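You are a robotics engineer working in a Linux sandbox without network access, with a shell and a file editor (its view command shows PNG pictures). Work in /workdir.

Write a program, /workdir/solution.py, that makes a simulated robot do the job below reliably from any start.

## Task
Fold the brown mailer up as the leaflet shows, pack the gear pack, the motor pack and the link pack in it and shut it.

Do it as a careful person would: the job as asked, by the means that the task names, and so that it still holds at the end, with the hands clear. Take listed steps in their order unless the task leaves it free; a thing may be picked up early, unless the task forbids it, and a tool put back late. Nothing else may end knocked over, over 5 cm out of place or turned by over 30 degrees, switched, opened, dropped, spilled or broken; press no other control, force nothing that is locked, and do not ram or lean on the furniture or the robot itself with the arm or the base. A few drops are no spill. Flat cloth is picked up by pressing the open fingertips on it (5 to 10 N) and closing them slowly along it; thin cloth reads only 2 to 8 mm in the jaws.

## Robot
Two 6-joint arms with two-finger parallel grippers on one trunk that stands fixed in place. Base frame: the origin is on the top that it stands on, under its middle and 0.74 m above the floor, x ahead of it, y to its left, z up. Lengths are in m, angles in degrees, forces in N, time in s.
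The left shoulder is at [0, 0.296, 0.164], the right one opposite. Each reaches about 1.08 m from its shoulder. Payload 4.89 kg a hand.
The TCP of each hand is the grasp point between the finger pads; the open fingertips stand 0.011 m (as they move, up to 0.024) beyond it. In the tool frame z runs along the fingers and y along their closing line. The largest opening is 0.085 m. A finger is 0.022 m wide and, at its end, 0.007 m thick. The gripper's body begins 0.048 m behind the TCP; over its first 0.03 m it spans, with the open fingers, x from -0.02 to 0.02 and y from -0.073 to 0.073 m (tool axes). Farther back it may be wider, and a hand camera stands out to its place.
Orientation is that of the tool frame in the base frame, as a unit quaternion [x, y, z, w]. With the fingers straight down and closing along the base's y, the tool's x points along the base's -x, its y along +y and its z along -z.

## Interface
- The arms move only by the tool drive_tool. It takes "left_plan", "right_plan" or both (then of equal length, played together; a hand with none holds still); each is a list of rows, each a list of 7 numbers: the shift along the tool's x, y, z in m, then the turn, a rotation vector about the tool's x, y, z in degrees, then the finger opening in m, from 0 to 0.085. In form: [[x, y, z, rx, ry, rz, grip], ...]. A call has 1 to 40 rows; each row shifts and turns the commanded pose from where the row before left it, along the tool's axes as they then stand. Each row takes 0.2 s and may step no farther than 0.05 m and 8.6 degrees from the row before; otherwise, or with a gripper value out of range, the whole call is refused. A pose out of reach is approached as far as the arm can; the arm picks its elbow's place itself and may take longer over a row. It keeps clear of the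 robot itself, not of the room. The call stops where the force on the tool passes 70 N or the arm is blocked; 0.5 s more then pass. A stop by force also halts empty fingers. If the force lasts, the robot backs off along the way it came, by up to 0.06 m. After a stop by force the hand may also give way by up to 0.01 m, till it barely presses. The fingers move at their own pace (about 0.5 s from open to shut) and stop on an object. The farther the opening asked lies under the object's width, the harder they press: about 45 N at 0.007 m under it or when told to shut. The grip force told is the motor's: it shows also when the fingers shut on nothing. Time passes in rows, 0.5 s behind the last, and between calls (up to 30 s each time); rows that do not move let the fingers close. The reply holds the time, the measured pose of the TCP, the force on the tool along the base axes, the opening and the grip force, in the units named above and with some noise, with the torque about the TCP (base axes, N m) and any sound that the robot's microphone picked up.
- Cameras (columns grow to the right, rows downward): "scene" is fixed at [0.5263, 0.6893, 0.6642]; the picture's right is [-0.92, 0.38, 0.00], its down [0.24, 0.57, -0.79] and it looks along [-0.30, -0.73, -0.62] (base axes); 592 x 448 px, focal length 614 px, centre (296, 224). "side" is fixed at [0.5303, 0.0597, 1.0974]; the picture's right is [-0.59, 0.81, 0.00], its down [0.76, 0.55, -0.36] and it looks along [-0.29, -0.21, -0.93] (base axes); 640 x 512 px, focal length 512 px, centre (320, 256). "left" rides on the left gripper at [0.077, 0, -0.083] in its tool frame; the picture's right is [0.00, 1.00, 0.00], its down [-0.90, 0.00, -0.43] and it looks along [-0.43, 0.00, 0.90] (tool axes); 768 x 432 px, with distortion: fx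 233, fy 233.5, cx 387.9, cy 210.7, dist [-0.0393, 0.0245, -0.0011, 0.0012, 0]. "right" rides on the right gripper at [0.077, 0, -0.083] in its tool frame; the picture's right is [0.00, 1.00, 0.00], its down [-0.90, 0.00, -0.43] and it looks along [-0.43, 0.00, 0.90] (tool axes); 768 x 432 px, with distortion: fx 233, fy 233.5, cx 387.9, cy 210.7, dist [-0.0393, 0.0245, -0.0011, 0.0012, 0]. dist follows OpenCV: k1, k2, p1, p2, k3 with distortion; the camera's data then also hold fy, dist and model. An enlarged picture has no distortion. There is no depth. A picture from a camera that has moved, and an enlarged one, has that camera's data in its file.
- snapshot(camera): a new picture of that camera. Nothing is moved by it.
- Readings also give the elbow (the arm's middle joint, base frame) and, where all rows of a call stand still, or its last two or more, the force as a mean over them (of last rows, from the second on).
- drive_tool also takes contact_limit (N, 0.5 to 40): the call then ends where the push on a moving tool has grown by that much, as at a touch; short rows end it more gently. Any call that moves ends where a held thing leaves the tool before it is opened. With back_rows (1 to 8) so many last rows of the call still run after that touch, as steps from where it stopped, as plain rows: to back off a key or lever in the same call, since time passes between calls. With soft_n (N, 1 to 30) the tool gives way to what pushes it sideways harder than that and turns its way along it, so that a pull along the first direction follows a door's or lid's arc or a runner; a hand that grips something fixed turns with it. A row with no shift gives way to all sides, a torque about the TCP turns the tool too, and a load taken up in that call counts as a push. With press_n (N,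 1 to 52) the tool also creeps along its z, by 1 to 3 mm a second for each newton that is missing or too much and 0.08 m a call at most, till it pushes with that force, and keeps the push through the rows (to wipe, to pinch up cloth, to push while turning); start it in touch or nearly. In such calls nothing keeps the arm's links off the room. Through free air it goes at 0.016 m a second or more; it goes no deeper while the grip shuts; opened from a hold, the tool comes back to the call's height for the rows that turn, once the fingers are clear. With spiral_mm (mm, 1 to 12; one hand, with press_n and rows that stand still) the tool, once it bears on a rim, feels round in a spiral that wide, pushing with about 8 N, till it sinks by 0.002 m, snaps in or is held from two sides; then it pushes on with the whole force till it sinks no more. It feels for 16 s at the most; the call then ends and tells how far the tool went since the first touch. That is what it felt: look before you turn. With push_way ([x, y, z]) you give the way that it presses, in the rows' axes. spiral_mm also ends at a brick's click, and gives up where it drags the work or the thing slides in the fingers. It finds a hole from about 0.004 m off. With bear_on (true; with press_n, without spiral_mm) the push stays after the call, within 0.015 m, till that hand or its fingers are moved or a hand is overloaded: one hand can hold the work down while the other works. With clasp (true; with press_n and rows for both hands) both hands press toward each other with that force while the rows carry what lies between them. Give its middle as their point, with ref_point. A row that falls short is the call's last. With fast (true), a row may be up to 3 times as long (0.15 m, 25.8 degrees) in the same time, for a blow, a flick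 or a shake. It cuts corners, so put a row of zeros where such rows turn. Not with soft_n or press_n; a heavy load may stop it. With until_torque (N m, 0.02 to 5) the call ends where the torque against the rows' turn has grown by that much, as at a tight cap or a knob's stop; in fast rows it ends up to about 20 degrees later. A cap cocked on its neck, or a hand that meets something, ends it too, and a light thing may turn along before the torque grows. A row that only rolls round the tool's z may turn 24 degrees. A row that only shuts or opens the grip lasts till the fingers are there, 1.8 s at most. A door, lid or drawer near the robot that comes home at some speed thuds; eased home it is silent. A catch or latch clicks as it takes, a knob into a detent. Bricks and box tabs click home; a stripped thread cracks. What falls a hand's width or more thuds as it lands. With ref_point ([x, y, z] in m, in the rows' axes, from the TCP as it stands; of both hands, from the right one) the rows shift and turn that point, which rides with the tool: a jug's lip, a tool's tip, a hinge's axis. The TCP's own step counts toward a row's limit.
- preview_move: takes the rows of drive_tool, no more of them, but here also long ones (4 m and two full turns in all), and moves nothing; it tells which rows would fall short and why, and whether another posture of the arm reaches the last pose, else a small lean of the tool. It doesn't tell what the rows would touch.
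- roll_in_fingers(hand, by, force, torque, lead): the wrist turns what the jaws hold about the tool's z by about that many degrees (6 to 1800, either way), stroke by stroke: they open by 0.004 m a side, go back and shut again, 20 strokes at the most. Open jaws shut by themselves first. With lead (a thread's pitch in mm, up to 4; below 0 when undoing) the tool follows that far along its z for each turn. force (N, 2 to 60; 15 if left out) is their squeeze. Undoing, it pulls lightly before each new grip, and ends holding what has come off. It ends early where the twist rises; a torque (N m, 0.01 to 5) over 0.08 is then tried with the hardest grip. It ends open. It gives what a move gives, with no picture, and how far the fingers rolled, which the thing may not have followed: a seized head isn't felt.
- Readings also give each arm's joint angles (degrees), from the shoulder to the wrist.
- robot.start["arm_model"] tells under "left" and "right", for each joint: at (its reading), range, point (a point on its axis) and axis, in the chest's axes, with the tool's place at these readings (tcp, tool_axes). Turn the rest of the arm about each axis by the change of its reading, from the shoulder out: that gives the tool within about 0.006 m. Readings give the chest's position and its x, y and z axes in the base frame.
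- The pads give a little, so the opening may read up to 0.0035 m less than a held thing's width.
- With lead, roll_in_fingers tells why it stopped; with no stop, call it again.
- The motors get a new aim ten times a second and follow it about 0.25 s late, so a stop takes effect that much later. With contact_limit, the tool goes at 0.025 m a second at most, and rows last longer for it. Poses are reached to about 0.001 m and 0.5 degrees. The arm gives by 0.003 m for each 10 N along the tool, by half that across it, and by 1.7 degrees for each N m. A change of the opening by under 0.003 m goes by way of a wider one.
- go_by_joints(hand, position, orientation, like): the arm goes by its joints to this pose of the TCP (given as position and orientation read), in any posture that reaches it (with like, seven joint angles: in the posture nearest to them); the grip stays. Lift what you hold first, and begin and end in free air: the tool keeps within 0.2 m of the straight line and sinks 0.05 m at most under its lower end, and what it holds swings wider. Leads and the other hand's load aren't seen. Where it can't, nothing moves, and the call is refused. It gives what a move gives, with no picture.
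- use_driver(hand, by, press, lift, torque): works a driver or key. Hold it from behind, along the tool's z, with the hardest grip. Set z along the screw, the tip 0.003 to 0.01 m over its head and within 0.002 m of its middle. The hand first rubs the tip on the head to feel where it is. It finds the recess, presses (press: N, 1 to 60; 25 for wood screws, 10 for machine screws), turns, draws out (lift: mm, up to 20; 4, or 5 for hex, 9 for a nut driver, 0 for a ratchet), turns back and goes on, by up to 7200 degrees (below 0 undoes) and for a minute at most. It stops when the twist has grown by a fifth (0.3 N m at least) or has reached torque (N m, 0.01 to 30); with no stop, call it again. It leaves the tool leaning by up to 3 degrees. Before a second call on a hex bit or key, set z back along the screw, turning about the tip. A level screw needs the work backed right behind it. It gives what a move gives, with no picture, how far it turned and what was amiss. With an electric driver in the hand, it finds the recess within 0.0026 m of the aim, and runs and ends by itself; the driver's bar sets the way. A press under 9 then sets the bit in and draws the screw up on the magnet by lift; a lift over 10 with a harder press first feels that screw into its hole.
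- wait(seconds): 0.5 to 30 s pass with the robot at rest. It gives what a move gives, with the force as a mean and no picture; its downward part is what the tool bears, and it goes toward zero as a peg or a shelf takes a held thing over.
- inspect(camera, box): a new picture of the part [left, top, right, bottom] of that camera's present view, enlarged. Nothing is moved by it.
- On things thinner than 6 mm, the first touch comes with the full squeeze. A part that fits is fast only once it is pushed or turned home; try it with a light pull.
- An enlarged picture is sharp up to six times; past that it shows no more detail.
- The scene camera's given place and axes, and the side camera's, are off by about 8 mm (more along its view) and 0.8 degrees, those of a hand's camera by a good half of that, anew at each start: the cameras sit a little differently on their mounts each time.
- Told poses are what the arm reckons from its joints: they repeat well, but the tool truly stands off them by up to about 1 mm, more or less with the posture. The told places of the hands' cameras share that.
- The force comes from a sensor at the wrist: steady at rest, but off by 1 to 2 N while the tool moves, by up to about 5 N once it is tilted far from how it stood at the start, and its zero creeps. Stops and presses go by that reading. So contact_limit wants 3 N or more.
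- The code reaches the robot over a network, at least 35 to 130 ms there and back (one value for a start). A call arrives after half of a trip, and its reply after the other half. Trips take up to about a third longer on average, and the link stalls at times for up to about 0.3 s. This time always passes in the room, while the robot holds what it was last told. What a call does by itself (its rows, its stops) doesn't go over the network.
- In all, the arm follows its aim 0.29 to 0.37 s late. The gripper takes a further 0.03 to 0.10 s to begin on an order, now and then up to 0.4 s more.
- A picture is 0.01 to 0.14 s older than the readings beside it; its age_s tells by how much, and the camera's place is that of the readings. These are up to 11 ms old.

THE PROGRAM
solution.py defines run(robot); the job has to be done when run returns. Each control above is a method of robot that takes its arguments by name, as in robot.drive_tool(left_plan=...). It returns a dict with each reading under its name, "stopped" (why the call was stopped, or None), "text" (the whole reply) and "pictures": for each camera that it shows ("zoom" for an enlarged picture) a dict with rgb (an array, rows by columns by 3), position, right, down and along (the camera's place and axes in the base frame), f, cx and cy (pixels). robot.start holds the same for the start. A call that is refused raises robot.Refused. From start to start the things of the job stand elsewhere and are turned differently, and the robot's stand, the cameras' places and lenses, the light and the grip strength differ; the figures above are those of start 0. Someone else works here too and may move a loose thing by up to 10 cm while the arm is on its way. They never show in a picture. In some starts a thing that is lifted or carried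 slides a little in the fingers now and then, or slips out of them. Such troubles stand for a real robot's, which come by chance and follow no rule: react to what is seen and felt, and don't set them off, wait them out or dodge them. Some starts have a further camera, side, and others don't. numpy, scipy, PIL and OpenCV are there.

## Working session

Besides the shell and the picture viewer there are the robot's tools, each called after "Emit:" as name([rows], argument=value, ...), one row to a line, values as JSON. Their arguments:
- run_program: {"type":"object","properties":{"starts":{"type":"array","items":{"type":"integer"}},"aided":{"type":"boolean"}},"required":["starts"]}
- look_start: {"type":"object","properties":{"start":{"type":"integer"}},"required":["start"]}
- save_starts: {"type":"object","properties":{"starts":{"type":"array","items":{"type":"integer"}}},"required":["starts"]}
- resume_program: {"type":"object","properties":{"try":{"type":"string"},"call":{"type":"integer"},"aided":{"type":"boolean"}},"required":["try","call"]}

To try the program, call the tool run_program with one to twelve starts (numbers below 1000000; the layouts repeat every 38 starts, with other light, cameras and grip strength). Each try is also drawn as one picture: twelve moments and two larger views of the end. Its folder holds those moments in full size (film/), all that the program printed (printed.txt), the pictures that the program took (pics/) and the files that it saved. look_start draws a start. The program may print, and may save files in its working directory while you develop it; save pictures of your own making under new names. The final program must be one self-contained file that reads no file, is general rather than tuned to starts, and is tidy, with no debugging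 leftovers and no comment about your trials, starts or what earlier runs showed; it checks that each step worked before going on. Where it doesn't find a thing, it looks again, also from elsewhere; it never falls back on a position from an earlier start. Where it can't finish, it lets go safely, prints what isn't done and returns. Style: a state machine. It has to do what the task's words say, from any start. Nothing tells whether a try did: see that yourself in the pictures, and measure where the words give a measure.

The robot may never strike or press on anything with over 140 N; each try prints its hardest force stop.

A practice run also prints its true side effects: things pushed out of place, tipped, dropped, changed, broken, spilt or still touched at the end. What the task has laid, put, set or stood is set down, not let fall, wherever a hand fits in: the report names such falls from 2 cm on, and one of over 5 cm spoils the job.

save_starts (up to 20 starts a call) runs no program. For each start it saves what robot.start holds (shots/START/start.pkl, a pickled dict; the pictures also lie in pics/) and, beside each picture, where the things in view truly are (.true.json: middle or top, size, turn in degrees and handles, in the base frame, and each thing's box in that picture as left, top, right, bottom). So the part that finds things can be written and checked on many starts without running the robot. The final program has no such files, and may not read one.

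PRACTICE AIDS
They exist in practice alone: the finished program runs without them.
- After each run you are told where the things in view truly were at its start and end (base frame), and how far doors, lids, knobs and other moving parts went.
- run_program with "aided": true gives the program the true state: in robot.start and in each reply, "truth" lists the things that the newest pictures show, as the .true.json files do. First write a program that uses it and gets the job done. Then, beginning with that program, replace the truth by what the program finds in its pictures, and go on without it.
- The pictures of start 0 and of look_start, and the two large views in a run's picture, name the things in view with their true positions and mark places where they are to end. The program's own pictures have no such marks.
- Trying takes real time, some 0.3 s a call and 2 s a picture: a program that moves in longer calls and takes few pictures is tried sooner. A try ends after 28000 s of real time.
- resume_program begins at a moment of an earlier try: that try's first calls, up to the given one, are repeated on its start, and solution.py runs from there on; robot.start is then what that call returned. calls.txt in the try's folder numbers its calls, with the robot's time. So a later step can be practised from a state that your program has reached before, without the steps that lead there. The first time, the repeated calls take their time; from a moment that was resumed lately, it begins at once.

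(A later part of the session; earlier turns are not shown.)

Emit:
run_program(starts=[109,51,52,53,56,57,58,59,61,62,64,65], aided=true)

```text
start 109: the program ran to its end; ended at 630 s after 319 calls; force stops 0; side effects: none; picture: runs/034_start109/film.png
truly, at the start (base frame, m): brown mailer middle [0.188, -0.002, 0.002], turned 123.0 degrees; gear pack middle [0.217, -0.434, 0.008], turned 168.0 degrees; brown mailer inside top [0.185, -0.004, 0.003], turned 123.0 degrees; motor pack middle [0.252, 0.32, 0.009], turned -167.0 degrees; link pack middle [0.028, 0.286, 0.008], turned 157.0 degrees; brown mailer left front ear middle [0.347, -0.061, 0.002], turned to -0.0 degrees (shut 90.0, open 0.0); brown mailer left inner wall middle [0.31, -0.191, 0.002], turned to 0.0 degrees (shut 90.0, open 0.0); brown mailer left wall top middle [0.288, -0.158, 0.002], turned to 0.0 degrees (shut 90.0, open 0.0); brown mailer left outer wall middle [0.267, -0.124, 0.002], turned to 0.0 degrees (shut 90.0, open 0.0)
truly, at the end (base frame, m): brown mailer middle [0.304, 0.003, 0.002], turned -88.0 degrees; gear pack middle [0.309, -0.05, 0.011], turned -178.0 degrees; brown mailer inside top [0.308, 0.003, 0.003], turned -88.0 degrees; motor pack middle [0.308, 0.004, 0.012], turned -178.0 degrees; brown mailer left wall top middle [0.3, 0.108, 0.074], turned to 93.9 degrees (shut 90.0, open 0.0); brown mailer right wall top middle [0.308, -0.102, 0.074], turned to 93.1 degrees (shut 90.0, open 0.0); brown mailer left lid wing middle [0.303, 0.098, 0.046], turned to 94.1 degrees (shut 90.0, open 0.0); brown mailer right lid wing middle [0.31, -0.093, 0.046], turned to 90.6 degrees (shut 90.0, open 0.0); brown mailer left outer wall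 middle [0.3, 0.112, 0.038], turned to 89.6 degrees (shut 90.0, open 0.0); brown mailer right outer wall middle [0.308, -0.105, 0.038], turned to 89.6 degrees (shut 90.0, open 0.0); brown mailer right front ear middle [0.272, -0.103, 0.036], turned to 89.6 degrees (shut 90.0, open 0.0); brown mailer left inner wall middle [0.3, 0.105, 0.038], turned to 85.6 degrees (shut 90.0, open 0.0); brown mailer right inner wall middle [0.308, -0.098, 0.038], turned to 86.3 degrees (shut 90.0, open 0.0); brown mailer left front ear middle [0.265, 0.107, 0.036], turned to 89.6 degrees (shut 90.0, open 0.0); brown mailer left back ear middle [0.337, 0.11, 0.037], turned to 89.6 degrees (shut 90.0, open 0.0); brown mailer right back ear middle [0.345, -0.1, 0.037], turned to 89.6 degrees (shut 90.0, open 0.0)
truly, parts that move: brown mailer left front ear turns from 90 (shut) to 0 (open) degrees: -0 at the start, -76.7 to 151.1 on the way, 89.6 at the end; brown mailer left inner wall turns from 90 (shut) to 0 (open) degrees: 0 at the start, -0.3 to 109.4 on the way, 85.6 at the end; brown mailer left wall top turns from 90 (shut) to 0 (open) degrees: 0 at the start, 0 to 98.4 on the way, 93.9 at the end; brown mailer left outer wall turns from 90 (shut) to 0 (open) degrees: 0 at the start, -0.1 to 90.4 on the way, 89.6 at the end; brown mailer front wall turns from 90 (shut) to 0 (open) degrees: 0 at the start, 0 to 160.9 on the way, 91 at the end; brown mailer right front ear turns from 90 (shut) to 0 (open) degrees: -0 at the start, -76.7 to 148.8 on the way, 89.6 at the end; brown mailer left back ear turns from 90 (shut) to 0 (open) degrees: 0 at the start, -78.8 to 148.8 on the way, 89.6 at the end; brown mailer right outer wall turns from 90 (shut) to 0 (open) degrees: -0 at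 the start, -0.1 to 90.4 on the way, 89.6 at the end

start 51: the program ran to its end; ended at 593 s after 323 calls; force stops 0; side effects: none; picture: runs/034_start51/film.png
truly, at the start (base frame, m): brown mailer middle [0.275, -0.032, 0.002], turned 109.0 degrees; gear pack middle [0.305, -0.382, 0.008], turned 16.0 degrees; brown mailer inside top [0.272, -0.033, 0.003], turned 109.0 degrees; motor pack middle [0.335, 0.234, 0.009], turned -129.0 degrees; link pack middle [0.249, 0.383, 0.008], turned 22.0 degrees; brown mailer left front ear middle [0.416, -0.126, 0.002], turned to -0.0 degrees (shut 90.0, open 0.0); brown mailer left wall top middle [0.336, -0.206, 0.002], turned to 0.0 degrees (shut 90.0, open 0.0); brown mailer left inner wall middle [0.349, -0.243, 0.002], turned to 0.0 degrees (shut 90.0, open 0.0); brown mailer left outer wall middle [0.323, -0.169, 0.002], turned to 0.0 degrees (shut 90.0, open 0.0); brown mailer front wall middle [0.373, 0.002, 0.002], turned to 0.0 degrees (shut 90.0, open 0.0); brown mailer right front ear middle [0.327, 0.129, 0.002], turned to -0.0 degrees (shut 90.0, open 0.0); brown mailer left back ear middle [0.224, -0.193, 0.002], turned to 0.0 degrees (shut 90.0, open 0.0)
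truly, at the end (base frame, m): brown mailer middle [0.327, 0.002, 0.002], turned -88.0 degrees; gear pack middle [0.332, -0.05, 0.011], turned 3.0 degrees; brown mailer inside top [0.331, 0.003, 0.003], turned -88.0 degrees; motor pack middle [0.332, 0.007, 0.012], turned 2.0 degrees; link pack middle [0.326, 0.059, 0.011], turned 1.0 degrees; brown mailer left wall top middle [0.322, 0.107, 0.074], turned to 93.9 degrees (shut 90.0, open 0.0); brown mailer right wall top middle [0.331, -0.103, 0.074], turned to 91.7 degrees (shut 90.0, open 0.0); brown mailer left lid wing middle [0.325, 0.099, 0.045], turned to 91.3 degrees (shut 90.0, open 0.0); brown mailer left outer wall middle [0.322, 0.111, 0.038], turned to 89.6 degrees (shut 90.0, open 0.0); brown mailer right lid wing middle [0.333, -0.093, 0.045], turned to 92.0 degrees (shut 90.0, open 0.0); brown mailer left front ear middle [0.287, 0.106, 0.036], turned to 89.6 degrees (shut 90.0, open 0.0); brown mailer right front ear middle [0.296, -0.104, 0.036], turned to 89.6 degrees (shut 90.0, open 0.0); brown mailer left inner wall middle [0.323, 0.104, 0.038], turned to 85.5 degrees (shut 90.0, open 0.0); brown mailer right outer wall middle [0.332, -0.106, 0.038], turned to 89.6 degrees (shut 90.0, open 0.0); brown mailer right inner wall middle [0.331, -0.099, 0.038], turned to 87.7 degrees (shut 90.0, open 0.0); brown mailer left back ear middle [0.359, 0.109, 0.037], turned to 89.6 degrees (shut 90.0, open 0.0)
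truly, parts that move: brown mailer left front ear turns from 90 (shut) to 0 (open) degrees: -0 at the start, -77.5 to 149.9 on the way, 89.6 at the end; brown mailer left wall top turns from 90 (shut) to 0 (open) degrees: 0 at the start, 0 to 95 on the way, 93.9 at the end; brown mailer left inner wall turns from 90 (shut) to 0 (open) degrees: 0 at the start, -0.5 to 109.4 on the way, 85.5 at the end; brown mailer left outer wall turns from 90 (shut) to 0 (open) degrees: 0 at the start, -0.1 to 90.3 on the way, 89.6 at the end; brown mailer front wall turns from 90 (shut) to 0 (open) degrees: 0 at the start, 0 to 161.2 on the way, 90.7 at the end; brown mailer right front ear turns from 90 (shut) to 0 (open) degrees: -0 at the start, -77.5 to 149.3 on the way, 89.6 at the end; brown mailer left back ear turns from 90 (shut) to 0 (open) degrees: 0 at the start, -77.9 to 146.4 on the way, 89.6 at the end; brown mailer right wall top turns from 90 (shut) to 0 (open) degrees: 0 at the start, 0 to 92.9 on the way, 91.7 at the end

start 52: the program ran to its end; ended at 672 s after 325 calls; force stops 0; side effects: none; picture: runs/034_start52/film.png
truly, at the start (base frame, m): brown mailer middle [0.279, -0.125, 0.002], turned 98.0 degrees; gear pack middle [0.328, -0.473, 0.008], turned 110.0 degrees; brown mailer inside top [0.275, -0.126, 0.003], turned 98.0 degrees; motor pack middle [0.368, 0.306, 0.009], turned 29.0 degrees; link pack middle [0.105, 0.211, 0.008], turned -30.0 degrees; brown mailer left front ear middle [0.398, -0.245, 0.002], turned to -0.0 degrees (shut 90.0, open 0.0); brown mailer left inner wall middle [0.309, -0.347, 0.002], turned to 0.0 degrees (shut 90.0, open 0.0); brown mailer left wall top middle [0.304, -0.308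, 0.002], turned to 0.0 degrees (shut 90.0, open 0.0); brown mailer left outer wall middle [0.298, -0.269, 0.002], turned to 0.0 degrees (shut 90.0, open 0.0); brown mailer right front ear middle [0.362, 0.022, 0.002], turned to -0.0 degrees (shut 90.0, open 0.0); brown mailer front wall middle [0.381, -0.111, 0.002], turned to 0.0 degrees (shut 90.0, open 0.0); brown mailer right inner wall middle [0.249, 0.097, 0.002], turned to 0.0 degrees (shut 90.0, open 0.0); brown mailer left back ear middle [0.196, -0.272, 0.002], turned to 0.0 degrees (shut 90.0, open 0.0); brown mailer right wall top middle [0.254, 0.058, 0.002], turned to 0.0 degrees (shut 90.0, open 0.0); brown mailer right outer wall middle [0.26, 0.019, 0.002], turned to -0.0 degrees (shut 90.0, open 0.0)
truly, at the end (base frame, m): brown mailer middle [0.333, 0.0, 0.002], turned -89.0 degrees; gear pack middle [0.336, -0.052, 0.011], turned -180.0 degrees; brown mailer inside top [0.337, 0.0, 0.003], turned -89.0 degrees; motor pack middle [0.336, 0.001, 0.012], turned -179.0 degrees; link pack middle [0.337, 0.057, 0.011], turned 0.0 degrees; brown mailer left wall top middle [0.332, 0.106, 0.074], turned to 91.5 degrees (shut 90.0, open 0.0); brown mailer right wall top middle [0.334, -0.105, 0.075], turned to 89.3 degrees (shut 90.0, open 0.0); brown mailer left lid wing middle [0.334, 0.097, 0.046], turned to 91.5 degrees (shut 90.0, open 0.0); brown mailer right lid wing middle [0.336, -0.096, 0.046], turned to 91.8 degrees (shut 90.0, open 0.0); brown mailer left outer wall middle [0.332, 0.109, 0.038], turned to 89.6 degrees (shut 90.0, open 0.0); brown mailer right front ear middle [0.299, -0.105, 0.036], turned to 89.6 degrees (shut 90.0, open 0.0); brown mailer left front ear middle [0.296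, 0.105, 0.036], turned to 89.6 degrees (shut 90.0, open 0.0); brown mailer right outer wall middle [0.334, -0.108, 0.038], turned to 89.6 degrees (shut 90.0, open 0.0); brown mailer left inner wall middle [0.332, 0.102, 0.038], turned to 87.9 degrees (shut 90.0, open 0.0); brown mailer right inner wall middle [0.334, -0.101, 0.039], turned to 90.1 degrees (shut 90.0, open 0.0); brown mailer left back ear middle [0.369, 0.106, 0.037], turned to 89.6 degrees (shut 90.0, open 0.0)
truly, parts that move: brown mailer left front ear turns from 90 (shut) to 0 (open) degrees: -0 at the start, -76 to 149.8 on the way, 89.6 at the end; brown mailer left inner wall turns from 90 (shut) to 0 (open) degrees: 0 at the start, -0.1 to 110.3 on the way, 87.9 at the end; brown mailer left wall top turns from 90 (shut) to 0 (open) degrees: 0 at the start, 0 to 92.3 on the way, 91.5 at the end; brown mailer left outer wall turns from 90 (shut) to 0 (open) degrees: 0 at the start, -0.1 to 90.4 on the way, 89.6 at the end; brown mailer right front ear turns from 90 (shut) to 0 (open) degrees: -0 at the start, -76 to 149.3 on the way, 89.6 at the end; brown mailer front wall turns from 90 (shut) to 0 (open) degrees: 0 at the start, 0 to 160.7 on the way, 90.7 at the end; brown mailer right inner wall turns from 90 (shut) to 0 (open) degrees: 0 at the start, -0.3 to 120.1 on the way, 90.1 at the end; brown mailer left back ear turns from 90 (shut) to 0 (open) degrees: 0 at the start, -77.6 to 148.2 on the way, 89.6 at the end

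start 53: the program ran to its end; ended at 619 s after 318 calls; force stops 0; side effects: none; picture: runs/034_start53/film.png
truly, at the start (base frame, m): brown mailer middle [0.279, 0.087, 0.002], turned 116.0 degrees; gear pack middle [0.1, -0.259, 0.008], turned -110.0 degrees; brown mailer inside top [0.276, 0.085, 0.003], turned 116.0 degrees; motor pack middle [0.297, 0.376, 0.009], turned 67.0 degrees; link pack middle [0.286, 0.534, 0.008], turned -144.0 degrees; brown mailer left front ear middle [0.431, 0.011, 0.002], turned to -0.0 degrees (shut 90.0, open 0.0); brown mailer front wall middle [0.372, 0.133, 0.002], turned to 0.0 degrees (shut 90.0, open 0.0); brown mailer left outer wall middle [0.344, -0.043, 0.002], turned to -0.0 degrees (shut 90.0, open 0.0); brown mailer left wall top middle [0.361, -0.078, 0.002], turned to 0.0 degrees (shut 90.0, open 0.0); brown mailer left inner wall middle [0.379, -0.114, 0.002], turned to 0.0 degrees (shut 90.0, open 0.0); brown mailer right front ear middle [0.311, 0.253, 0.002], turned to -0.0 degrees (shut 90.0, open 0.0); brown mailer left back ear middle [0.248, -0.079, 0.002], turned to 0.0 degrees (shut 90.0, open 0.0); brown mailer back wall middle [0.187, 0.041, 0.002], turned to -0.0 degrees (shut 90.0, open 0.0); brown mailer right outer wall middle [0.215, 0.217, 0.002], turned to -0.0 degrees (shut 90.0, open 0.0); brown mailer right wall top middle [0.197, 0.253, 0.002], turned to 0.0 degrees (shut 90.0, open 0.0); brown mailer right inner wall middle [0.18, 0.288, 0.002], turned to 0.0 degrees (shut 90.0, open 0.0)
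truly, at the end (base frame, m): brown mailer middle [0.328, -0.002, 0.002], turned -88.0 degrees; gear pack middle [0.333, -0.055, 0.011], turned -178.0 degrees; brown mailer inside top [0.332, -0.002, 0.003], turned -88.0 degrees; motor pack middle [0.33, -0.001, 0.012], turned -179.0 degrees; link pack middle [0.332, 0.053, 0.011], turned -178.0 degrees; brown mailer left wall top middle [0.324, 0.103, 0.074], turned to 90.9 degrees (shut 90.0, open 0.0); brown mailer right wall top middle [0.332, -0.107, 0.075], turned to 89.1 degrees (shut 90.0, open 0.0); brown mailer left lid wing middle [0.326, 0.094, 0.046], turned to 91.1 degrees (shut 90.0, open 0.0); brown mailer right lid wing middle [0.333, -0.099, 0.046], turned to 91.0 degrees (shut 90.0, open 0.0); brown mailer left outer wall middle [0.324, 0.106, 0.038], turned to 89.6 degrees (shut 90.0, open 0.0); brown mailer right front ear middle [0.296, -0.108, 0.036], turned to 89.6 degrees (shut 90.0, open 0.0); brown mailer right outer wall middle [0.332, -0.111, 0.038], turned to 89.6 degrees (shut 90.0, open 0.0); brown mailer left front ear middle [0.288, 0.102, 0.036], turned to 89.6 degrees (shut 90.0, open 0.0); brown mailer left inner wall middle [0.325, 0.099, 0.038], turned to 88.5 degrees (shut 90.0, open 0.0); brown mailer right inner wall middle [0.332, -0.103, 0.039], turned to 90.3 degrees (shut 90.0, open 0.0); brown mailer left back ear middle [0.361, 0.104, 0.037], turned to 89.6 degrees (shut 90.0, open 0.0)
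truly, parts that move: brown mailer left front ear turns from 90 (shut) to 0 (open) degrees: -0 at the start, -77.6 to 151.2 on the way, 89.6 at the end; brown mailer front wall turns from 90 (shut) to 0 (open) degrees: 0 at the start, 0 to 161.2 on the way, 90.6 at the end; brown mailer left outer wall turns from 90 (shut) to 0 (open) degrees: -0 at the start, -0.1 to 90.3 on the way, 89.6 at the end; brown mailer left wall top turns from 90 (shut) to 0 (open) degrees: 0 at the start, 0 to 91.7 on the way, 90.9 at the end; brown mailer left inner wall turns from 90 (shut) to 0 (open) degrees: 0 at the start, -0.2 to 109.1 on the way, 88.5 at the end; brown mailer right front ear turns from 90 (shut) to 0 (open) degrees: -0 at the start, -77.6 to 150.8 on the way, 89.6 at the end; brown mailer left back ear turns from 90 (shut) to 0 (open) degrees: 0 at the start, -78 to 147 on the way, 89.6 at the end; brown mailer back wall turns from 90 (shut) to 0 (open) degrees: -0 at the start, -0.2 to 161.4 on the way, 89.7 at the end

start 56: the program ran to its end; ended at 654 s after 339 calls; force stops 0; side effects: none; picture: runs/034_start56/film.png
truly, at the start (base frame, m): brown mailer middle [0.287, -0.113, 0.002], turned 110.0 degrees; gear pack middle [0.329, -0.514, 0.008], turned 113.0 degrees; brown mailer inside top [0.283, -0.114, 0.003], turned 110.0 degrees; motor pack middle [0.326, 0.222, 0.009], turned -99.0 degrees; link pack middle [0.133, 0.29, 0.008], turned 80.0 degrees; brown mailer right front ear middle [0.337, 0.049, 0.002], turned to -0.0 degrees (shut 90.0, open 0.0); brown mailer front wall middle [0.384, -0.078, 0.002], turned to 0.0 degrees (shut 90.0, open 0.0); brown mailer right outer wall middle [0.238, 0.024, 0.002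], turned to -0.0 degrees (shut 90.0, open 0.0); brown mailer right wall top middle [0.224, 0.061, 0.002], turned to 0.0 degrees (shut 90.0, open 0.0); brown mailer right inner wall middle [0.211, 0.098, 0.002], turned to 0.0 degrees (shut 90.0, open 0.0); brown mailer left inner wall middle [0.363, -0.324, 0.002], turned to 0.0 degrees (shut 90.0, open 0.0); brown mailer left front ear middle [0.429, -0.205, 0.002], turned to -0.0 degrees (shut 90.0, open 0.0); brown mailer left wall top middle [0.35, -0.287, 0.002], turned to 0.0 degrees (shut 90.0, open 0.0)
truly, at the end (base frame, m): brown mailer middle [0.328, -0.003, 0.002], turned -90.0 degrees; gear pack middle [0.33, -0.057, 0.011], turned 180.0 degrees; brown mailer inside top [0.332, -0.003, 0.003], turned -90.0 degrees; motor pack middle [0.331, -0.001, 0.012], turned -1.0 degrees; link pack middle [0.331, 0.053, 0.011], turned 180.0 degrees; brown mailer right wall top middle [0.328, -0.109, 0.075], turned to 88.7 degrees (shut 90.0, open 0.0); brown mailer left wall top middle [0.328, 0.102, 0.075], turned to 90.3 degrees (shut 90.0, open 0.0); brown mailer right lid wing middle [0.33, -0.1, 0.046], turned to 91.6 degrees (shut 90.0, open 0.0); brown mailer left lid wing middle [0.33, 0.092, 0.046], turned to 92.7 degrees (shut 90.0, open 0.0); brown mailer right outer wall middle [0.328, -0.112, 0.038], turned to 89.6 degrees (shut 90.0, open 0.0); brown mailer right front ear middle [0.293, -0.109, 0.036], turned to 89.6 degrees (shut 90.0, open 0.0); brown mailer left outer wall middle [0.328, 0.105, 0.038], turned to 89.6 degrees (shut 90.0, open 0.0); brown mailer right inner wall middle [0.328, -0.105, 0.039], turned to 90.8 degrees (shut 90.0, open 0.0); brown mailer left front ear middle [0.292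, 0.102, 0.036], turned to 89.6 degrees (shut 90.0, open 0.0); brown mailer left inner wall middle [0.328, 0.098, 0.039], turned to 89.2 degrees (shut 90.0, open 0.0); brown mailer right back ear middle [0.365, -0.108, 0.037], turned to 89.6 degrees (shut 90.0, open 0.0)
truly, parts that move: brown mailer right front ear turns from 90 (shut) to 0 (open) degrees: -0 at the start, -76.3 to 149.4 on the way, 89.6 at the end; brown mailer front wall turns from 90 (shut) to 0 (open) degrees: 0 at the start, 0 to 160.8 on the way, 90.7 at the end; brown mailer right outer wall turns from 90 (shut) to 0 (open) degrees: -0 at the start, -0.1 to 90.4 on the way, 89.6 at the end; brown mailer right wall top turns from 90 (shut) to 0 (open) degrees: 0 at the start, 0 to 89.3 on the way, 88.7 at the end; brown mailer right inner wall turns from 90 (shut) to 0 (open) degrees: 0 at the start, -0.5 to 116.7 on the way, 90.8 at the end; brown mailer left inner wall turns from 90 (shut) to 0 (open) degrees: 0 at the start, -0.2 to 111 on the way, 89.2 at the end; brown mailer left front ear turns from 90 (shut) to 0 (open) degrees: -0 at the start, -76.3 to 149.7 on the way, 89.6 at the end; brown mailer left wall top turns from 90 (shut) to 0 (open) degrees: 0 at the start, 0 to 91.8 on the way, 90.3 at the end

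start 57: the program ran to its end; ended at 616 s after 303 calls; force stops 0; side effects: none; picture: runs/034_start57/film.png
truly, at the start (base frame, m): brown mailer middle [0.294, 0.0, 0.002], turned 101.0 degrees; gear pack middle [0.261, -0.406, 0.008], turned 73.0 degrees; brown mailer inside top [0.29, -0.001, 0.003], turned 101.0 degrees; motor pack middle [0.108, 0.204, 0.009], turned 45.0 degrees; link pack middle [0.272, 0.443, 0.008], turned 160.0 degrees; brown mailer left front ear middle [0.42, -0.113, 0.002], turned to -0.0 degrees (shut 90.0, open 0.0); brown mailer left inner wall middle [0.338, -0.22, 0.002], turned to 0.0 degrees (shut 90.0, open 0.0); brown mailer left wall top middle [0.33, -0.182, 0.002], turned to 0.0 degrees (shut 90.0, open 0.0); brown mailer left outer wall middle [0.322, -0.143, 0.002], turned to 0.0 degrees (shut 90.0, open 0.0); brown mailer front wall middle [0.395, 0.02, 0.002], turned to 0.0 degrees (shut 90.0, open 0.0)
truly, at the end (base frame, m): brown mailer middle [0.327, 0.0, 0.002], turned -86.0 degrees; gear pack middle [0.332, -0.053, 0.011], turned -176.0 degrees; brown mailer inside top [0.331, 0.0, 0.003], turned -86.0 degrees; motor pack middle [0.33, 0.001, 0.012], turned -176.0 degrees; link pack middle [0.331, 0.058, 0.011], turned -176.0 degrees; brown mailer left wall top middle [0.321, 0.105, 0.075], turned to 89.7 degrees (shut 90.0, open 0.0); brown mailer right wall top middle [0.334, -0.105, 0.075], turned to 86.1 degrees (shut 90.0, open 0.0); brown mailer left lid wing middle [0.321, 0.096, 0.047], turned to 91.7 degrees (shut 90.0, open 0.0); brown mailer right lid wing middle [0.333, -0.096, 0.047], turned to 92.5 degrees (shut 90.0, open 0.0); brown mailer right front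 ear middle [0.297, -0.107, 0.037], turned to 89.6 degrees (shut 90.0, open 0.0); brown mailer left outer wall middle [0.32, 0.108, 0.038], turned to 89.6 degrees (shut 90.0, open 0.0); brown mailer right outer wall middle [0.334, -0.108, 0.038], turned to 89.6 degrees (shut 90.0, open 0.0); brown mailer left front ear middle [0.284, 0.103, 0.037], turned to 89.6 degrees (shut 90.0, open 0.0); brown mailer left inner wall middle [0.321, 0.101, 0.039], turned to 89.7 degrees (shut 90.0, open 0.0); brown mailer right inner wall middle [0.333, -0.101, 0.039], turned to 93.3 degrees (shut 90.0, open 0.0); brown mailer left back ear middle [0.357, 0.107, 0.036], turned to 89.6 degrees (shut 90.0, open 0.0)
truly, parts that move: brown mailer left front ear turns from 90 (shut) to 0 (open) degrees: -0 at the start, -76.8 to 150.1 on the way, 89.6 at the end; brown mailer left inner wall turns from 90 (shut) to 0 (open) degrees: 0 at the start, -0.1 to 110.9 on the way, 89.7 at the end; brown mailer left wall top turns from 90 (shut) to 0 (open) degrees: 0 at the start, 0 to 90.6 on the way, 89.7 at the end; brown mailer left outer wall turns from 90 (shut) to 0 (open) degrees: 0 at the start, -0.1 to 90.3 on the way, 89.6 at the end; brown mailer front wall turns from 90 (shut) to 0 (open) degrees: 0 at the start, 0 to 161 on the way, 89.8 at the end; brown mailer right front ear turns from 90 (shut) to 0 (open) degrees: -0 at the start, -76.8 to 151.4 on the way, 89.6 at the end; brown mailer right wall top turns from 90 (shut) to 0 (open) degrees: 0 at the start, 0 to 86.4 on the way, 86.1 at the end; brown mailer right inner wall turns from 90 (shut) to 0 (open) degrees: 0 at the start, -0.4 to 120.7 on the way, 93.3 at the end

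start 58: the program ran to its end; ended at 637 s after 327 calls; force stops 0; side effects: none; picture: runs/034_start58/film.png
truly, at the start (base frame, m): brown mailer middle [0.273, -0.086, 0.002], turned 77.0 degrees; gear pack middle [0.299, -0.476, 0.008], turned -171.0 degrees; brown mailer inside top [0.269, -0.085, 0.003], turned 77.0 degrees; motor pack middle [0.186, 0.3, 0.009], turned -160.0 degrees; link pack middle [0.354, 0.281, 0.008], turned 175.0 degrees; brown mailer left front ear middle [0.342, -0.24, 0.002], turned to -0.0 degrees (shut 90.0, open 0.0); brown mailer front wall middle [0.373, -0.109, 0.002], turned to 0.0 degrees (shut 90.0, open 0.0); brown mailer right inner wall middle [0.322, 0.133, 0.002], turned to 0.0 degrees (shut 90.0, open 0.0); brown mailer right front ear middle [0.402, 0.023, 0.002], turned to -0.0 degrees (shut 90.0, open 0.0); brown mailer left outer wall middle [0.24, -0.227, 0.002], turned to 0.0 degrees (shut 90.0, open 0.0); brown mailer left wall top middle [0.231, -0.266, 0.002], turned to 0.0 degrees (shut 90.0, open 0.0); brown mailer right wall top middle [0.314, 0.094, 0.002], turned to 0.0 degrees (shut 90.0, open 0.0); brown mailer left inner wall middle [0.223, -0.304, 0.002], turned to 0.0 degrees (shut 90.0, open 0.0); brown mailer right outer wall middle [0.305, 0.056, 0.002], turned to -0.0 degrees (shut 90.0, open 0.0)
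truly, at the end (base frame, m): brown mailer middle [0.326, -0.006, 0.002], turned -87.0 degrees; gear pack middle [0.33, -0.06, 0.011], turned 3.0 degrees; brown mailer inside top [0.33, -0.006, 0.003], turned -87.0 degrees; motor pack middle [0.33, -0.005, 0.012], turned -177.0 degrees; link pack middle [0.326, 0.048, 0.011], turned 3.0 degrees; brown mailer right wall top middle [0.331, -0.111, 0.075], turned to 89.1 degrees (shut 90.0, open 0.0); brown mailer left wall top middle [0.32, 0.099, 0.074], turned to 91.6 degrees (shut 90.0, open 0.0); brown mailer right lid wing middle [0.332, -0.102, 0.046], turned to 92.1 degrees (shut 90.0, open 0.0); brown mailer left lid wing middle [0.322, 0.09, 0.046], turned to 92.1 degrees (shut 90.0, open 0.0); brown mailer right front ear middle [0.295, -0.113, 0.037], turned to 89.6 degrees (shut 90.0, open 0.0); brown mailer right outer wall middle [0.331, -0.114, 0.038], turned to 89.6 degrees (shut 90.0, open 0.0); brown mailer left outer wall middle [0.32, 0.103, 0.038], turned to 89.6 degrees (shut 90.0, open 0.0); brown mailer right inner wall middle [0.331, -0.107, 0.039], turned to 90.3 degrees (shut 90.0, open 0.0); brown mailer left front ear middle [0.284, 0.097, 0.037], turned to 89.6 degrees (shut 90.0, open 0.0); brown mailer left inner wall middle [0.321, 0.095, 0.038], turned to 87.9 degrees (shut 90.0, open 0.0); brown mailer left back ear middle [0.357, 0.101, 0.037], turned to 89.6 degrees (shut 90.0, open 0.0)
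truly, parts that move: brown mailer left front ear turns from 90 (shut) to 0 (open) degrees: -0 at the start, -75.9 to 151.4 on the way, 89.6 at the end; brown mailer front wall turns from 90 (shut) to 0 (open) degrees: 0 at the start, 0 to 160.7 on the way, 90.4 at the end; brown mailer right inner wall turns from 90 (shut) to 0 (open) degrees: 0 at the start, -0.3 to 119.1 on the way, 90.3 at the end; brown mailer right front ear turns from 90 (shut) to 0 (open) degrees: -0 at the start, -75.9 to 150 on the way, 89.6 at the end; brown mailer left outer wall turns from 90 (shut) to 0 (open) degrees: 0 at the start, -0.1 to 90.4 on the way, 89.6 at the end; brown mailer left wall top turns from 90 (shut) to 0 (open) degrees: 0 at the start, 0 to 92.6 on the way, 91.6 at the end; brown mailer right wall top turns from 90 (shut) to 0 (open) degrees: 0 at the start, 0 to 90.1 on the way, 89.1 at the end; brown mailer left inner wall turns from 90 (shut) to 0 (open) degrees: 0 at the start, -0.3 to 109.8 on the way, 87.9 at the end

start 59: the program ran to its end; ended at 605 s after 296 calls; force stops 0; side effects: none; picture: runs/034_start59/film.png
truly, at the start (base frame, m): brown mailer middle [0.262, -0.062, 0.002], turned 63.0 degrees; gear pack middle [0.272, -0.416, 0.008], turned 109.0 degrees; brown mailer inside top [0.259, -0.061, 0.003], turned 63.0 degrees; motor pack middle [0.267, 0.245, 0.009], turned 112.0 degrees; link pack middle [0.225, 0.354, 0.008], turned 3.0 degrees; brown mailer right inner wall middle [0.364, 0.137, 0.002], turned to 0.0 degrees (shut 90.0, open 0.0); brown mailer front wall middle [0.354, -0.109, 0.002], turned to 0.0 degrees (shut 90.0, open 0.0); brown mailer left front ear middle [0.292, -0.229, 0.002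], turned to -0.0 degrees (shut 90.0, open 0.0); brown mailer right wall top middle [0.346, 0.102, 0.002], turned to 0.0 degrees (shut 90.0, open 0.0); brown mailer right front ear middle [0.414, 0.012, 0.002], turned to -0.0 degrees (shut 90.0, open 0.0); brown mailer right outer wall middle [0.328, 0.067, 0.002], turned to -0.0 degrees (shut 90.0, open 0.0)
truly, at the end (base frame, m): brown mailer middle [0.328, 0.003, 0.002], turned -89.0 degrees; gear pack middle [0.331, -0.048, 0.011], turned 1.0 degrees; brown mailer inside top [0.332, 0.003, 0.003], turned -89.0 degrees; motor pack middle [0.332, 0.005, 0.012], turned -179.0 degrees; link pack middle [0.333, 0.06, 0.011], turned 179.0 degrees; brown mailer left wall top middle [0.326, 0.108, 0.074], turned to 91.2 degrees (shut 90.0, open 0.0); brown mailer right wall top middle [0.33, -0.102, 0.075], turned to 87.2 degrees (shut 90.0, open 0.0); brown mailer left lid wing middle [0.328, 0.099, 0.046], turned to 91.9 degrees (shut 90.0, open 0.0); brown mailer right lid wing middle [0.332, -0.093, 0.046], turned to 92.0 degrees (shut 90.0, open 0.0); brown mailer left outer wall middle [0.326, 0.112, 0.038], turned to 89.6 degrees (shut 90.0, open 0.0); brown mailer right front ear middle [0.294, -0.103, 0.036], turned to 89.6 degrees (shut 90.0, open 0.0); brown mailer left front ear middle [0.29, 0.108, 0.036], turned to 89.6 degrees (shut 90.0, open 0.0); brown mailer right outer wall middle [0.33, -0.105, 0.038], turned to 89.6 degrees (shut 90.0, open 0.0); brown mailer left inner wall middle [0.326, 0.105, 0.038], turned to 88.2 degrees (shut 90.0, open 0.0); brown mailer right inner wall middle [0.33, -0.098, 0.039], turned to 92.2 degrees (shut 90.0, open 0.0); brown mailer left back ear middle [0.362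, 0.109, 0.037], turned to 89.6 degrees (shut 90.0, open 0.0)
truly, parts that move: brown mailer right inner wall turns from 90 (shut) to 0 (open) degrees: 0 at the start, -0.6 to 121 on the way, 92.2 at the end; brown mailer front wall turns from 90 (shut) to 0 (open) degrees: 0 at the start, 0 to 161 on the way, 90.9 at the end; brown mailer left front ear turns from 90 (shut) to 0 (open) degrees: -0 at the start, -77 to 149.8 on the way, 89.6 at the end; brown mailer right wall top turns from 90 (shut) to 0 (open) degrees: 0 at the start, 0 to 88.3 on the way, 87.2 at the end; brown mailer right front ear turns from 90 (shut) to 0 (open) degrees: -0 at the start, -77 to 150.4 on the way, 89.6 at the end; brown mailer right outer wall turns from 90 (shut) to 0 (open) degrees: -0 at the start, -0.1 to 90.4 on the way, 89.6 at the end; brown mailer right back ear turns from 90 (shut) to 0 (open) degrees: 0 at the start, -78.3 to 148.5 on the way, 89.6 at the end; brown mailer left outer wall turns from 90 (shut) to 0 (open) degrees: 0 at the start, -0.1 to 90.4 on the way, 89.6 at the end

start 61: the program ran to its end; ended at 614 s after 315 calls; force stops 0; side effects: none; picture: runs/034_start61/film.png
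truly, at the start (base frame, m): brown mailer middle [0.318, -0.01, 0.002], turned 109.0 degrees; gear pack middle [0.264, -0.379, 0.008], turned -116.0 degrees; brown mailer inside top [0.314, -0.012, 0.003], turned 109.0 degrees; motor pack middle [0.406, 0.272, 0.009], turned 96.0 degrees; link pack middle [0.228, 0.337, 0.008], turned 18.0 degrees; brown mailer left front ear middle [0.458, -0.105, 0.002], turned to -0.0 degrees (shut 90.0, open 0.0); brown mailer right front ear middle [0.37, 0.15, 0.002], turned to -0.0 degrees (shut 90.0, open 0.0); brown mailer left wall top middle [0.378, -0.185, 0.002], turned to 0.0 degrees (shut 90.0, open 0.0); brown mailer front wall middle [0.415, 0.023, 0.002], turned to 0.0 degrees (shut 90.0, open 0.0); brown mailer left outer wall middle [0.365, -0.147, 0.002], turned to 0.0 degrees (shut 90.0, open 0.0); brown mailer left inner wall middle [0.39, -0.222, 0.002], turned to 0.0 degrees (shut 90.0, open 0.0); brown mailer left back ear middle [0.265, -0.171, 0.002], turned to 0.0 degrees (shut 90.0, open 0.0); brown mailer right outer wall middle [0.27, 0.127, 0.002], turned to -0.0 degrees (shut 90.0, open 0.0); brown mailer right wall top middle [0.257, 0.165, 0.002], turned to 0.0 degrees (shut 90.0, open 0.0); brown mailer right inner wall middle [0.245, 0.202, 0.002], turned to 0.0 degrees (shut 90.0, open 0.0); brown mailer back wall middle [0.22, -0.044, 0.002], turned to -0.0 degrees (shut 90.0, open 0.0)
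truly, at the end (base frame, m): brown mailer middle [0.336, -0.001, 0.002], turned -91.0 degrees; gear pack middle [0.339, -0.054, 0.011], turned 179.0 degrees; brown mailer inside top [0.34, -0.001, 0.003], turned -91.0 degrees; motor pack middle [0.339, 0.001, 0.012], turned 179.0 degrees; link pack middle [0.34, 0.059, 0.011], turned -180.0 degrees; brown mailer right wall top middle [0.335, -0.106, 0.075], turned to 87.1 degrees (shut 90.0, open 0.0); brown mailer left wall top middle [0.338, 0.104, 0.074], turned to 91.1 degrees (shut 90.0, open 0.0); brown mailer right lid wing middle [0.337, -0.097, 0.045], turned to 92.0 degrees (shut 90.0, open 0.0); brown mailer left lid wing middle [0.339, 0.096, 0.045], turned to 90.6 degrees (shut 90.0, open 0.0); brown mailer right outer wall middle [0.335, -0.109, 0.038], turned to 89.6 degrees (shut 90.0, open 0.0); brown mailer right front ear middle [0.299, -0.105, 0.036], turned to 89.6 degrees (shut 90.0, open 0.0); brown mailer left outer wall middle [0.338, 0.108, 0.038], turned to 89.6 degrees (shut 90.0, open 0.0); brown mailer left front ear middle [0.302, 0.105, 0.036], turned to 89.6 degrees (shut 90.0, open 0.0); brown mailer right inner wall middle [0.335, -0.102, 0.039], turned to 92.3 degrees (shut 90.0, open 0.0); brown mailer left inner wall middle [0.337, 0.101, 0.038], turned to 88.3 degrees (shut 90.0, open 0.0); brown mailer right back ear middle [0.371, -0.106, 0.037], turned to 89.6 degrees (shut 90.0, open 0.0)
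truly, parts that move: brown mailer left front ear turns from 90 (shut) to 0 (open) degrees: -0 at the start, -76.6 to 149.7 on the way, 89.6 at the end; brown mailer right front ear turns from 90 (shut) to 0 (open) degrees: -0 at the start, -76.6 to 150.4 on the way, 89.6 at the end; brown mailer left wall top turns from 90 (shut) to 0 (open) degrees: 0 at the start, 0 to 92.1 on the way, 91.1 at the end; brown mailer front wall turns from 90 (shut) to 0 (open) degrees: 0 at the start, 0 to 160.9 on the way, 90.6 at the end; brown mailer left outer wall turns from 90 (shut) to 0 (open) degrees: 0 at the start, -0.1 to 90.4 on the way, 89.6 at the end; brown mailer left inner wall turns from 90 (shut) to 0 (open) degrees: 0 at the start, -0.1 to 111.3 on the way, 88.3 at the end; brown mailer left back ear turns from 90 (shut) to 0 (open) degrees: 0 at the start, -78.1 to 146.3 on the way, 89.6 at the end; brown mailer right outer wall turns from 90 (shut) to 0 (open) degrees: -0 at the start, -0.1 to 90.4 on the way, 89.6 at the end

start 62: the program ran to its end; ended at 610 s after 305 calls; force stops 0; side effects: none; picture: runs/034_start62/film.png
truly, at the start (base frame, m): brown mailer middle [0.301, -0.043, 0.002], turned 84.0 degrees; gear pack middle [0.341, -0.376, 0.008], turned -134.0 degrees; brown mailer inside top [0.297, -0.043, 0.003], turned 84.0 degrees; motor pack middle [0.361, 0.336, 0.009], turned 80.0 degrees; link pack middle [0.056, 0.197, 0.008], turned 122.0 degrees; brown mailer left front ear middle [0.387, -0.189, 0.002], turned to -0.0 degrees (shut 90.0, open 0.0); brown mailer right front ear middle [0.417, 0.08, 0.002], turned to -0.0 degrees (shut 90.0, open 0.0); brown mailer right inner wall middle [0.325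, 0.179, 0.002], turned to 0.0 degrees (shut 90.0, open 0.0); brown mailer right wall top middle [0.321, 0.14, 0.002], turned to 0.0 degrees (shut 90.0, open 0.0); brown mailer front wall middle [0.403, -0.055, 0.002], turned to 0.0 degrees (shut 90.0, open 0.0); brown mailer right outer wall middle [0.317, 0.101, 0.002], turned to -0.0 degrees (shut 90.0, open 0.0); brown mailer left outer wall middle [0.285, -0.188, 0.002], turned to 0.0 degrees (shut 90.0, open 0.0); brown mailer left wall top middle [0.28, -0.227, 0.002], turned to 0.0 degrees (shut 90.0, open 0.0); brown mailer left inner wall middle [0.276, -0.266, 0.002], turned to 0.0 degrees (shut 90.0, open 0.0); brown mailer right back ear middle [0.214, 0.102, 0.002], turned to 0.0 degrees (shut 90.0, open 0.0); brown mailer left back ear middle [0.185, -0.167, 0.002], turned to 0.0 degrees (shut 90.0, open 0.0)
truly, at the end (base frame, m): brown mailer middle [0.322, -0.002, 0.002], turned -90.0 degrees; gear pack middle [0.324, -0.056, 0.011], turned 0.0 degrees; brown mailer inside top [0.326, -0.002, 0.003], turned -90.0 degrees; motor pack middle [0.323, -0.001, 0.012], turned -180.0 degrees; link pack middle [0.326, 0.055, 0.011], turned 180.0 degrees; brown mailer left wall top middle [0.322, 0.104, 0.074], turned to 92.8 degrees (shut 90.0, open 0.0); brown mailer right wall top middle [0.322, -0.107, 0.075], turned to 88.9 degrees (shut 90.0, open 0.0); brown mailer left lid wing middle [0.324, 0.095, 0.046], turned to 91.5 degrees (shut 90.0, open 0.0); brown mailer right lid wing middle [0.324, -0.097, 0.046], turned to 92.6 degrees (shut 90.0, open 0.0); brown mailer left outer wall middle [0.322, 0.107, 0.038], turned to 89.6 degrees (shut 90.0, open 0.0); brown mailer left front ear middle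 [0.286, 0.103, 0.036], turned to 89.6 degrees (shut 90.0, open 0.0); brown mailer right outer wall middle [0.322, -0.11, 0.038], turned to 89.6 degrees (shut 90.0, open 0.0); brown mailer right front ear middle [0.286, -0.107, 0.036], turned to 89.6 degrees (shut 90.0, open 0.0); brown mailer left inner wall middle [0.322, 0.1, 0.038], turned to 86.6 degrees (shut 90.0, open 0.0); brown mailer right inner wall middle [0.322, -0.103, 0.039], turned to 90.5 degrees (shut 90.0, open 0.0); brown mailer left back ear middle [0.359, 0.103, 0.037], turned to 89.6 degrees (shut 90.0, open 0.0)
truly, parts that move: brown mailer left front ear turns from 90 (shut) to 0 (open) degrees: -0 at the start, -76.8 to 151 on the way, 89.6 at the end; brown mailer right front ear turns from 90 (shut) to 0 (open) degrees: -0 at the start, -76.8 to 150.5 on the way, 89.6 at the end; brown mailer right inner wall turns from 90 (shut) to 0 (open) degrees: 0 at the start, -0.5 to 121 on the way, 90.5 at the end; brown mailer right wall top turns from 90 (shut) to 0 (open) degrees: 0 at the start, 0 to 90 on the way, 88.9 at the end; brown mailer front wall turns from 90 (shut) to 0 (open) degrees: 0 at the start, 0 to 161 on the way, 90.9 at the end; brown mailer right outer wall turns from 90 (shut) to 0 (open) degrees: -0 at the start, -0.1 to 90.4 on the way, 89.6 at the end; brown mailer left outer wall turns from 90 (shut) to 0 (open) degrees: 0 at the start, -0.1 to 90.4 on the way, 89.6 at the end; brown mailer left wall top turns from 90 (shut) to 0 (open) degrees: 0 at the start, 0 to 93.8 on the way, 92.8 at the end

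start 64: the program ran to its end; ended at 630 s after 323 calls; force stops 0; side effects: none; picture: runs/034_start64/film.png
truly, at the start (base frame, m): brown mailer middle [0.299, 0.046, 0.002], turned 81.0 degrees; gear pack middle [0.272, -0.313, 0.008], turned -145.0 degrees; brown mailer inside top [0.295, 0.047, 0.003], turned 81.0 degrees; motor pack middle [0.241, 0.388, 0.009], turned 155.0 degrees; link pack middle [0.021, 0.273, 0.008], turned 134.0 degrees; brown mailer front wall middle [0.4, 0.03, 0.002], turned to 0.0 degrees (shut 90.0, open 0.0); brown mailer left front ear middle [0.378, -0.103, 0.002], turned to -0.0 degrees (shut 90.0, open 0.0); brown mailer right front ear middle [0.42, 0.164, 0.002], turned to -0.0 degrees (shut 90.0, open 0.0); brown mailer left outer wall middle [0.276, -0.097, 0.002], turned to 0.0 degrees (shut 90.0, open 0.0); brown mailer right outer wall middle [0.321, 0.19, 0.002], turned to -0.0 degrees (shut 90.0, open 0.0); brown mailer left wall top middle [0.27, -0.136, 0.002], turned to 0.0 degrees (shut 90.0, open 0.0); brown mailer right wall top middle [0.328, 0.229, 0.002], turned to 0.0 degrees (shut 90.0, open 0.0); brown mailer left inner wall middle [0.264, -0.175, 0.002], turned to 0.0 degrees (shut 90.0, open 0.0); brown mailer back wall middle [0.197, 0.062, 0.002], turned to -0.0 degrees (shut 90.0, open 0.0); brown mailer right inner wall middle [0.334, 0.268, 0.002], turned to 0.0 degrees (shut 90.0, open 0.0); brown mailer left back ear middle [0.178, -0.071, 0.002], turned to 0.0 degrees (shut 90.0, open 0.0)
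truly, at the end (base frame, m): brown mailer middle [0.325, 0.0, 0.002], turned -86.0 degrees; brown mailer inside top [0.329, 0.0, 0.003], turned -86.0 degrees; motor pack middle [0.327, 0.001, 0.012], turned -176.0 degrees; brown mailer left wall top middle [0.318, 0.105, 0.074], turned to 92.2 degrees (shut 90.0, open 0.0); brown mailer right wall top middle [0.332, -0.105, 0.075], turned to 86.7 degrees (shut 90.0, open 0.0); brown mailer left lid wing middle [0.322, 0.096, 0.047], turned to 91.1 degrees (shut 90.0, open 0.0); brown mailer right lid wing middle [0.334, -0.095, 0.047], turned to 92.8 degrees (shut 90.0, open 0.0); brown mailer left outer wall middle [0.318, 0.108, 0.038], turned to 89.6 degrees (shut 90.0, open 0.0); brown mailer right front ear middle [0.296, -0.107, 0.036], turned to 89.6 degrees (shut 90.0, open 0.0); brown mailer right outer wall middle [0.332, -0.108, 0.038], turned to 89.6 degrees (shut 90.0, open 0.0); brown mailer left front ear middle [0.283, 0.102, 0.036], turned to 89.6 degrees (shut 90.0, open 0.0); brown mailer left inner wall middle [0.319, 0.101, 0.038], turned to 87.2 degrees (shut 90.0, open 0.0); brown mailer right inner wall middle [0.332, -0.101, 0.039], turned to 92.7 degrees (shut 90.0, open 0.0); brown mailer left back ear middle [0.355, 0.107, 0.037], turned to 89.6 degrees (shut 90.0, open 0.0); brown mailer right back ear middle [0.369, -0.103, 0.037], turned to 89.6 degrees (shut 90.0, open 0.0); brown mailer lid middle [0.328, 0.0, 0.074], turned to 91.7 degrees (shut 90.0, open 0.0)
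truly, parts that move: brown mailer front wall turns from 90 (shut) to 0 (open) degrees: 0 at the start, 0 to 160.9 on the way, 91 at the end; brown mailer left front ear turns from 90 (shut) to 0 (open) degrees: -0 at the start, -76.7 to 150.4 on the way, 89.6 at the end; brown mailer right front ear turns from 90 (shut) to 0 (open) degrees: -0 at the start, -76.7 to 150 on the way, 89.6 at the end; brown mailer left outer wall turns from 90 (shut) to 0 (open) degrees: 0 at the start, -0.1 to 90.5 on the way, 89.6 at the end; brown mailer right outer wall turns from 90 (shut) to 0 (open) degrees: -0 at the start, -0.1 to 90.5 on the way, 89.6 at the end; brown mailer left wall top turns from 90 (shut) to 0 (open) degrees: 0 at the start, 0 to 92.5 on the way, 92.2 at the end; brown mailer right wall top turns from 90 (shut) to 0 (open) degrees: 0 at the start, 0 to 87.8 on the way, 86.7 at the end; brown mailer left inner wall turns from 90 (shut) to 0 (open) degrees: 0 at the start, -0.4 to 109.2 on the way, 87.2 at the end

start 65: the program ran to its end; ended at 648 s after 309 calls; force stops 0; side effects: none; picture: runs/034_start65/film.png
truly, at the start (base frame, m): brown mailer middle [0.251, -0.093, 0.002], turned 69.0 degrees; gear pack middle [0.249, -0.419, 0.008], turned -17.0 degrees; brown mailer inside top [0.247, -0.092, 0.003], turned 69.0 degrees; motor pack middle [0.028, 0.227, 0.009], turned -170.0 degrees; link pack middle [0.3, 0.387, 0.008], turned 139.0 degrees; brown mailer right inner wall middle [0.33, 0.117, 0.002], turned to 0.0 degrees (shut 90.0, open 0.0); brown mailer right wall top middle [0.316, 0.08, 0.002], turned to 0.0 degrees (shut 90.0, open 0.0); brown mailer right front ear middle [0.394, -0.002, 0.002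], turned to -0.0 degrees (shut 90.0, open 0.0); brown mailer left front ear middle [0.299, -0.255, 0.002], turned to -0.0 degrees (shut 90.0, open 0.0); brown mailer front wall middle [0.347, -0.129, 0.002], turned to 0.0 degrees (shut 90.0, open 0.0); brown mailer right outer wall middle [0.302, 0.043, 0.002], turned to -0.0 degrees (shut 90.0, open 0.0); brown mailer left outer wall middle [0.2, -0.229, 0.002], turned to 0.0 degrees (shut 90.0, open 0.0); brown mailer left wall top middle [0.186, -0.266, 0.002], turned to 0.0 degrees (shut 90.0, open 0.0); brown mailer right back ear middle [0.203, 0.069, 0.002], turned to 0.0 degrees (shut 90.0, open 0.0)
truly, at the end (base frame, m): brown mailer middle [0.328, 0.001, 0.002], turned -90.0 degrees; gear pack middle [0.332, -0.052, 0.011], turned 0.0 degrees; brown mailer inside top [0.332, 0.001, 0.003], turned -90.0 degrees; motor pack middle [0.331, 0.003, 0.012], turned 1.0 degrees; link pack middle [0.332, 0.058, 0.011], turned -179.0 degrees; brown mailer left wall top middle [0.327, 0.106, 0.074], turned to 91.8 degrees (shut 90.0, open 0.0); brown mailer right wall top middle [0.328, -0.104, 0.075], turned to 87.7 degrees (shut 90.0, open 0.0); brown mailer left lid wing middle [0.329, 0.097, 0.047], turned to 91.9 degrees (shut 90.0, open 0.0); brown mailer right lid wing middle [0.329, -0.095, 0.047], turned to 92.1 degrees (shut 90.0, open 0.0); brown mailer left outer wall middle [0.327, 0.11, 0.038], turned to 89.6 degrees (shut 90.0, open 0.0); brown mailer right outer wall middle [0.328, -0.107, 0.038], turned to 89.6 degrees (shut 90.0, open 0.0); brown mailer left front ear middle [0.292, 0.106, 0.036], turned to 89.6 degrees (shut 90.0, open 0.0); brown mailer right front ear middle [0.292, -0.104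, 0.036], turned to 89.6 degrees (shut 90.0, open 0.0); brown mailer right inner wall middle [0.328, -0.1, 0.039], turned to 91.7 degrees (shut 90.0, open 0.0); brown mailer left inner wall middle [0.327, 0.102, 0.038], turned to 87.6 degrees (shut 90.0, open 0.0); brown mailer left back ear middle [0.364, 0.106, 0.037], turned to 89.6 degrees (shut 90.0, open 0.0)
truly, parts that move: brown mailer right inner wall turns from 90 (shut) to 0 (open) degrees: 0 at the start, -0.1 to 120.5 on the way, 91.7 at the end; brown mailer right wall top turns from 90 (shut) to 0 (open) degrees: 0 at the start, 0 to 88.8 on the way, 87.7 at the end; brown mailer right front ear turns from 90 (shut) to 0 (open) degrees: -0 at the start, -77 to 150.2 on the way, 89.6 at the end; brown mailer left front ear turns from 90 (shut) to 0 (open) degrees: -0 at the start, -77 to 150 on the way, 89.6 at the end; brown mailer front wall turns from 90 (shut) to 0 (open) degrees: 0 at the start, 0 to 161 on the way, 90.7 at the end; brown mailer right outer wall turns from 90 (shut) to 0 (open) degrees: -0 at the start, -0.1 to 90.4 on the way, 89.6 at the end; brown mailer left outer wall turns from 90 (shut) to 0 (open) degrees: 0 at the start, -0.1 to 90.4 on the way, 89.6 at the end; brown mailer left wall top turns from 90 (shut) to 0 (open) degrees: 0 at the start, 0 to 92.2 on the way, 91.8 at the end
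```

```bash
cd /workdir && dev/ov 034
```

```text
## runs/034_start109
317: The mailer is folded, packed and shut.
 FW=91 BW=89 L=92 TF=88
## runs/034_start51
239: Trouble with packing the motor pack: stopped in row 14 (left hand): the held thing left the tool; the commanded pose is now the measured one
321: The mailer is folded, packed and shut.
 FW=91 BW=90 L=92 TF=88
## runs/034_start52
41: Trouble with raising the front wall: the finger did not get under the rim
323: The mailer is folded, packed and shut.
 FW=91 BW=89 L=91 TF=88
## runs/034_start53
316: The mailer is folded, packed and shut.
 FW=91 BW=90 L=91 TF=88
## runs/034_start56
41: Trouble with raising the front wall: the finger did not get under the rim
337: The mailer is folded, packed and shut.
 FW=91 BW=90 L=91 TF=89
## runs/034_start57
301: The mailer is folded, packed and shut.
 FW=90 BW=90 L=90 TF=90
## runs/034_start58
204: Trouble with packing the gear pack: the fingers did not close on the gear pack
325: The mailer is folded, packed and shut.
 FW=90 BW=90 L=91 TF=89
## runs/034_start59
294: The mailer is folded, packed and shut.
 FW=91 BW=89 L=92 TF=88
## runs/034_start61
313: The mailer is folded, packed and shut.
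 FW=91 BW=90 L=92 TF=88
## runs/034_start62
303: The mailer is folded, packed and shut.
 FW=91 BW=89 L=91 TF=88
## runs/034_start64
321: The mailer is folded, packed and shut.
 FW=91 BW=89 L=92 TF=88
## runs/034_start65
307: The mailer is folded, packed and shut.
 FW=91 BW=90 L=90 TF=89
```

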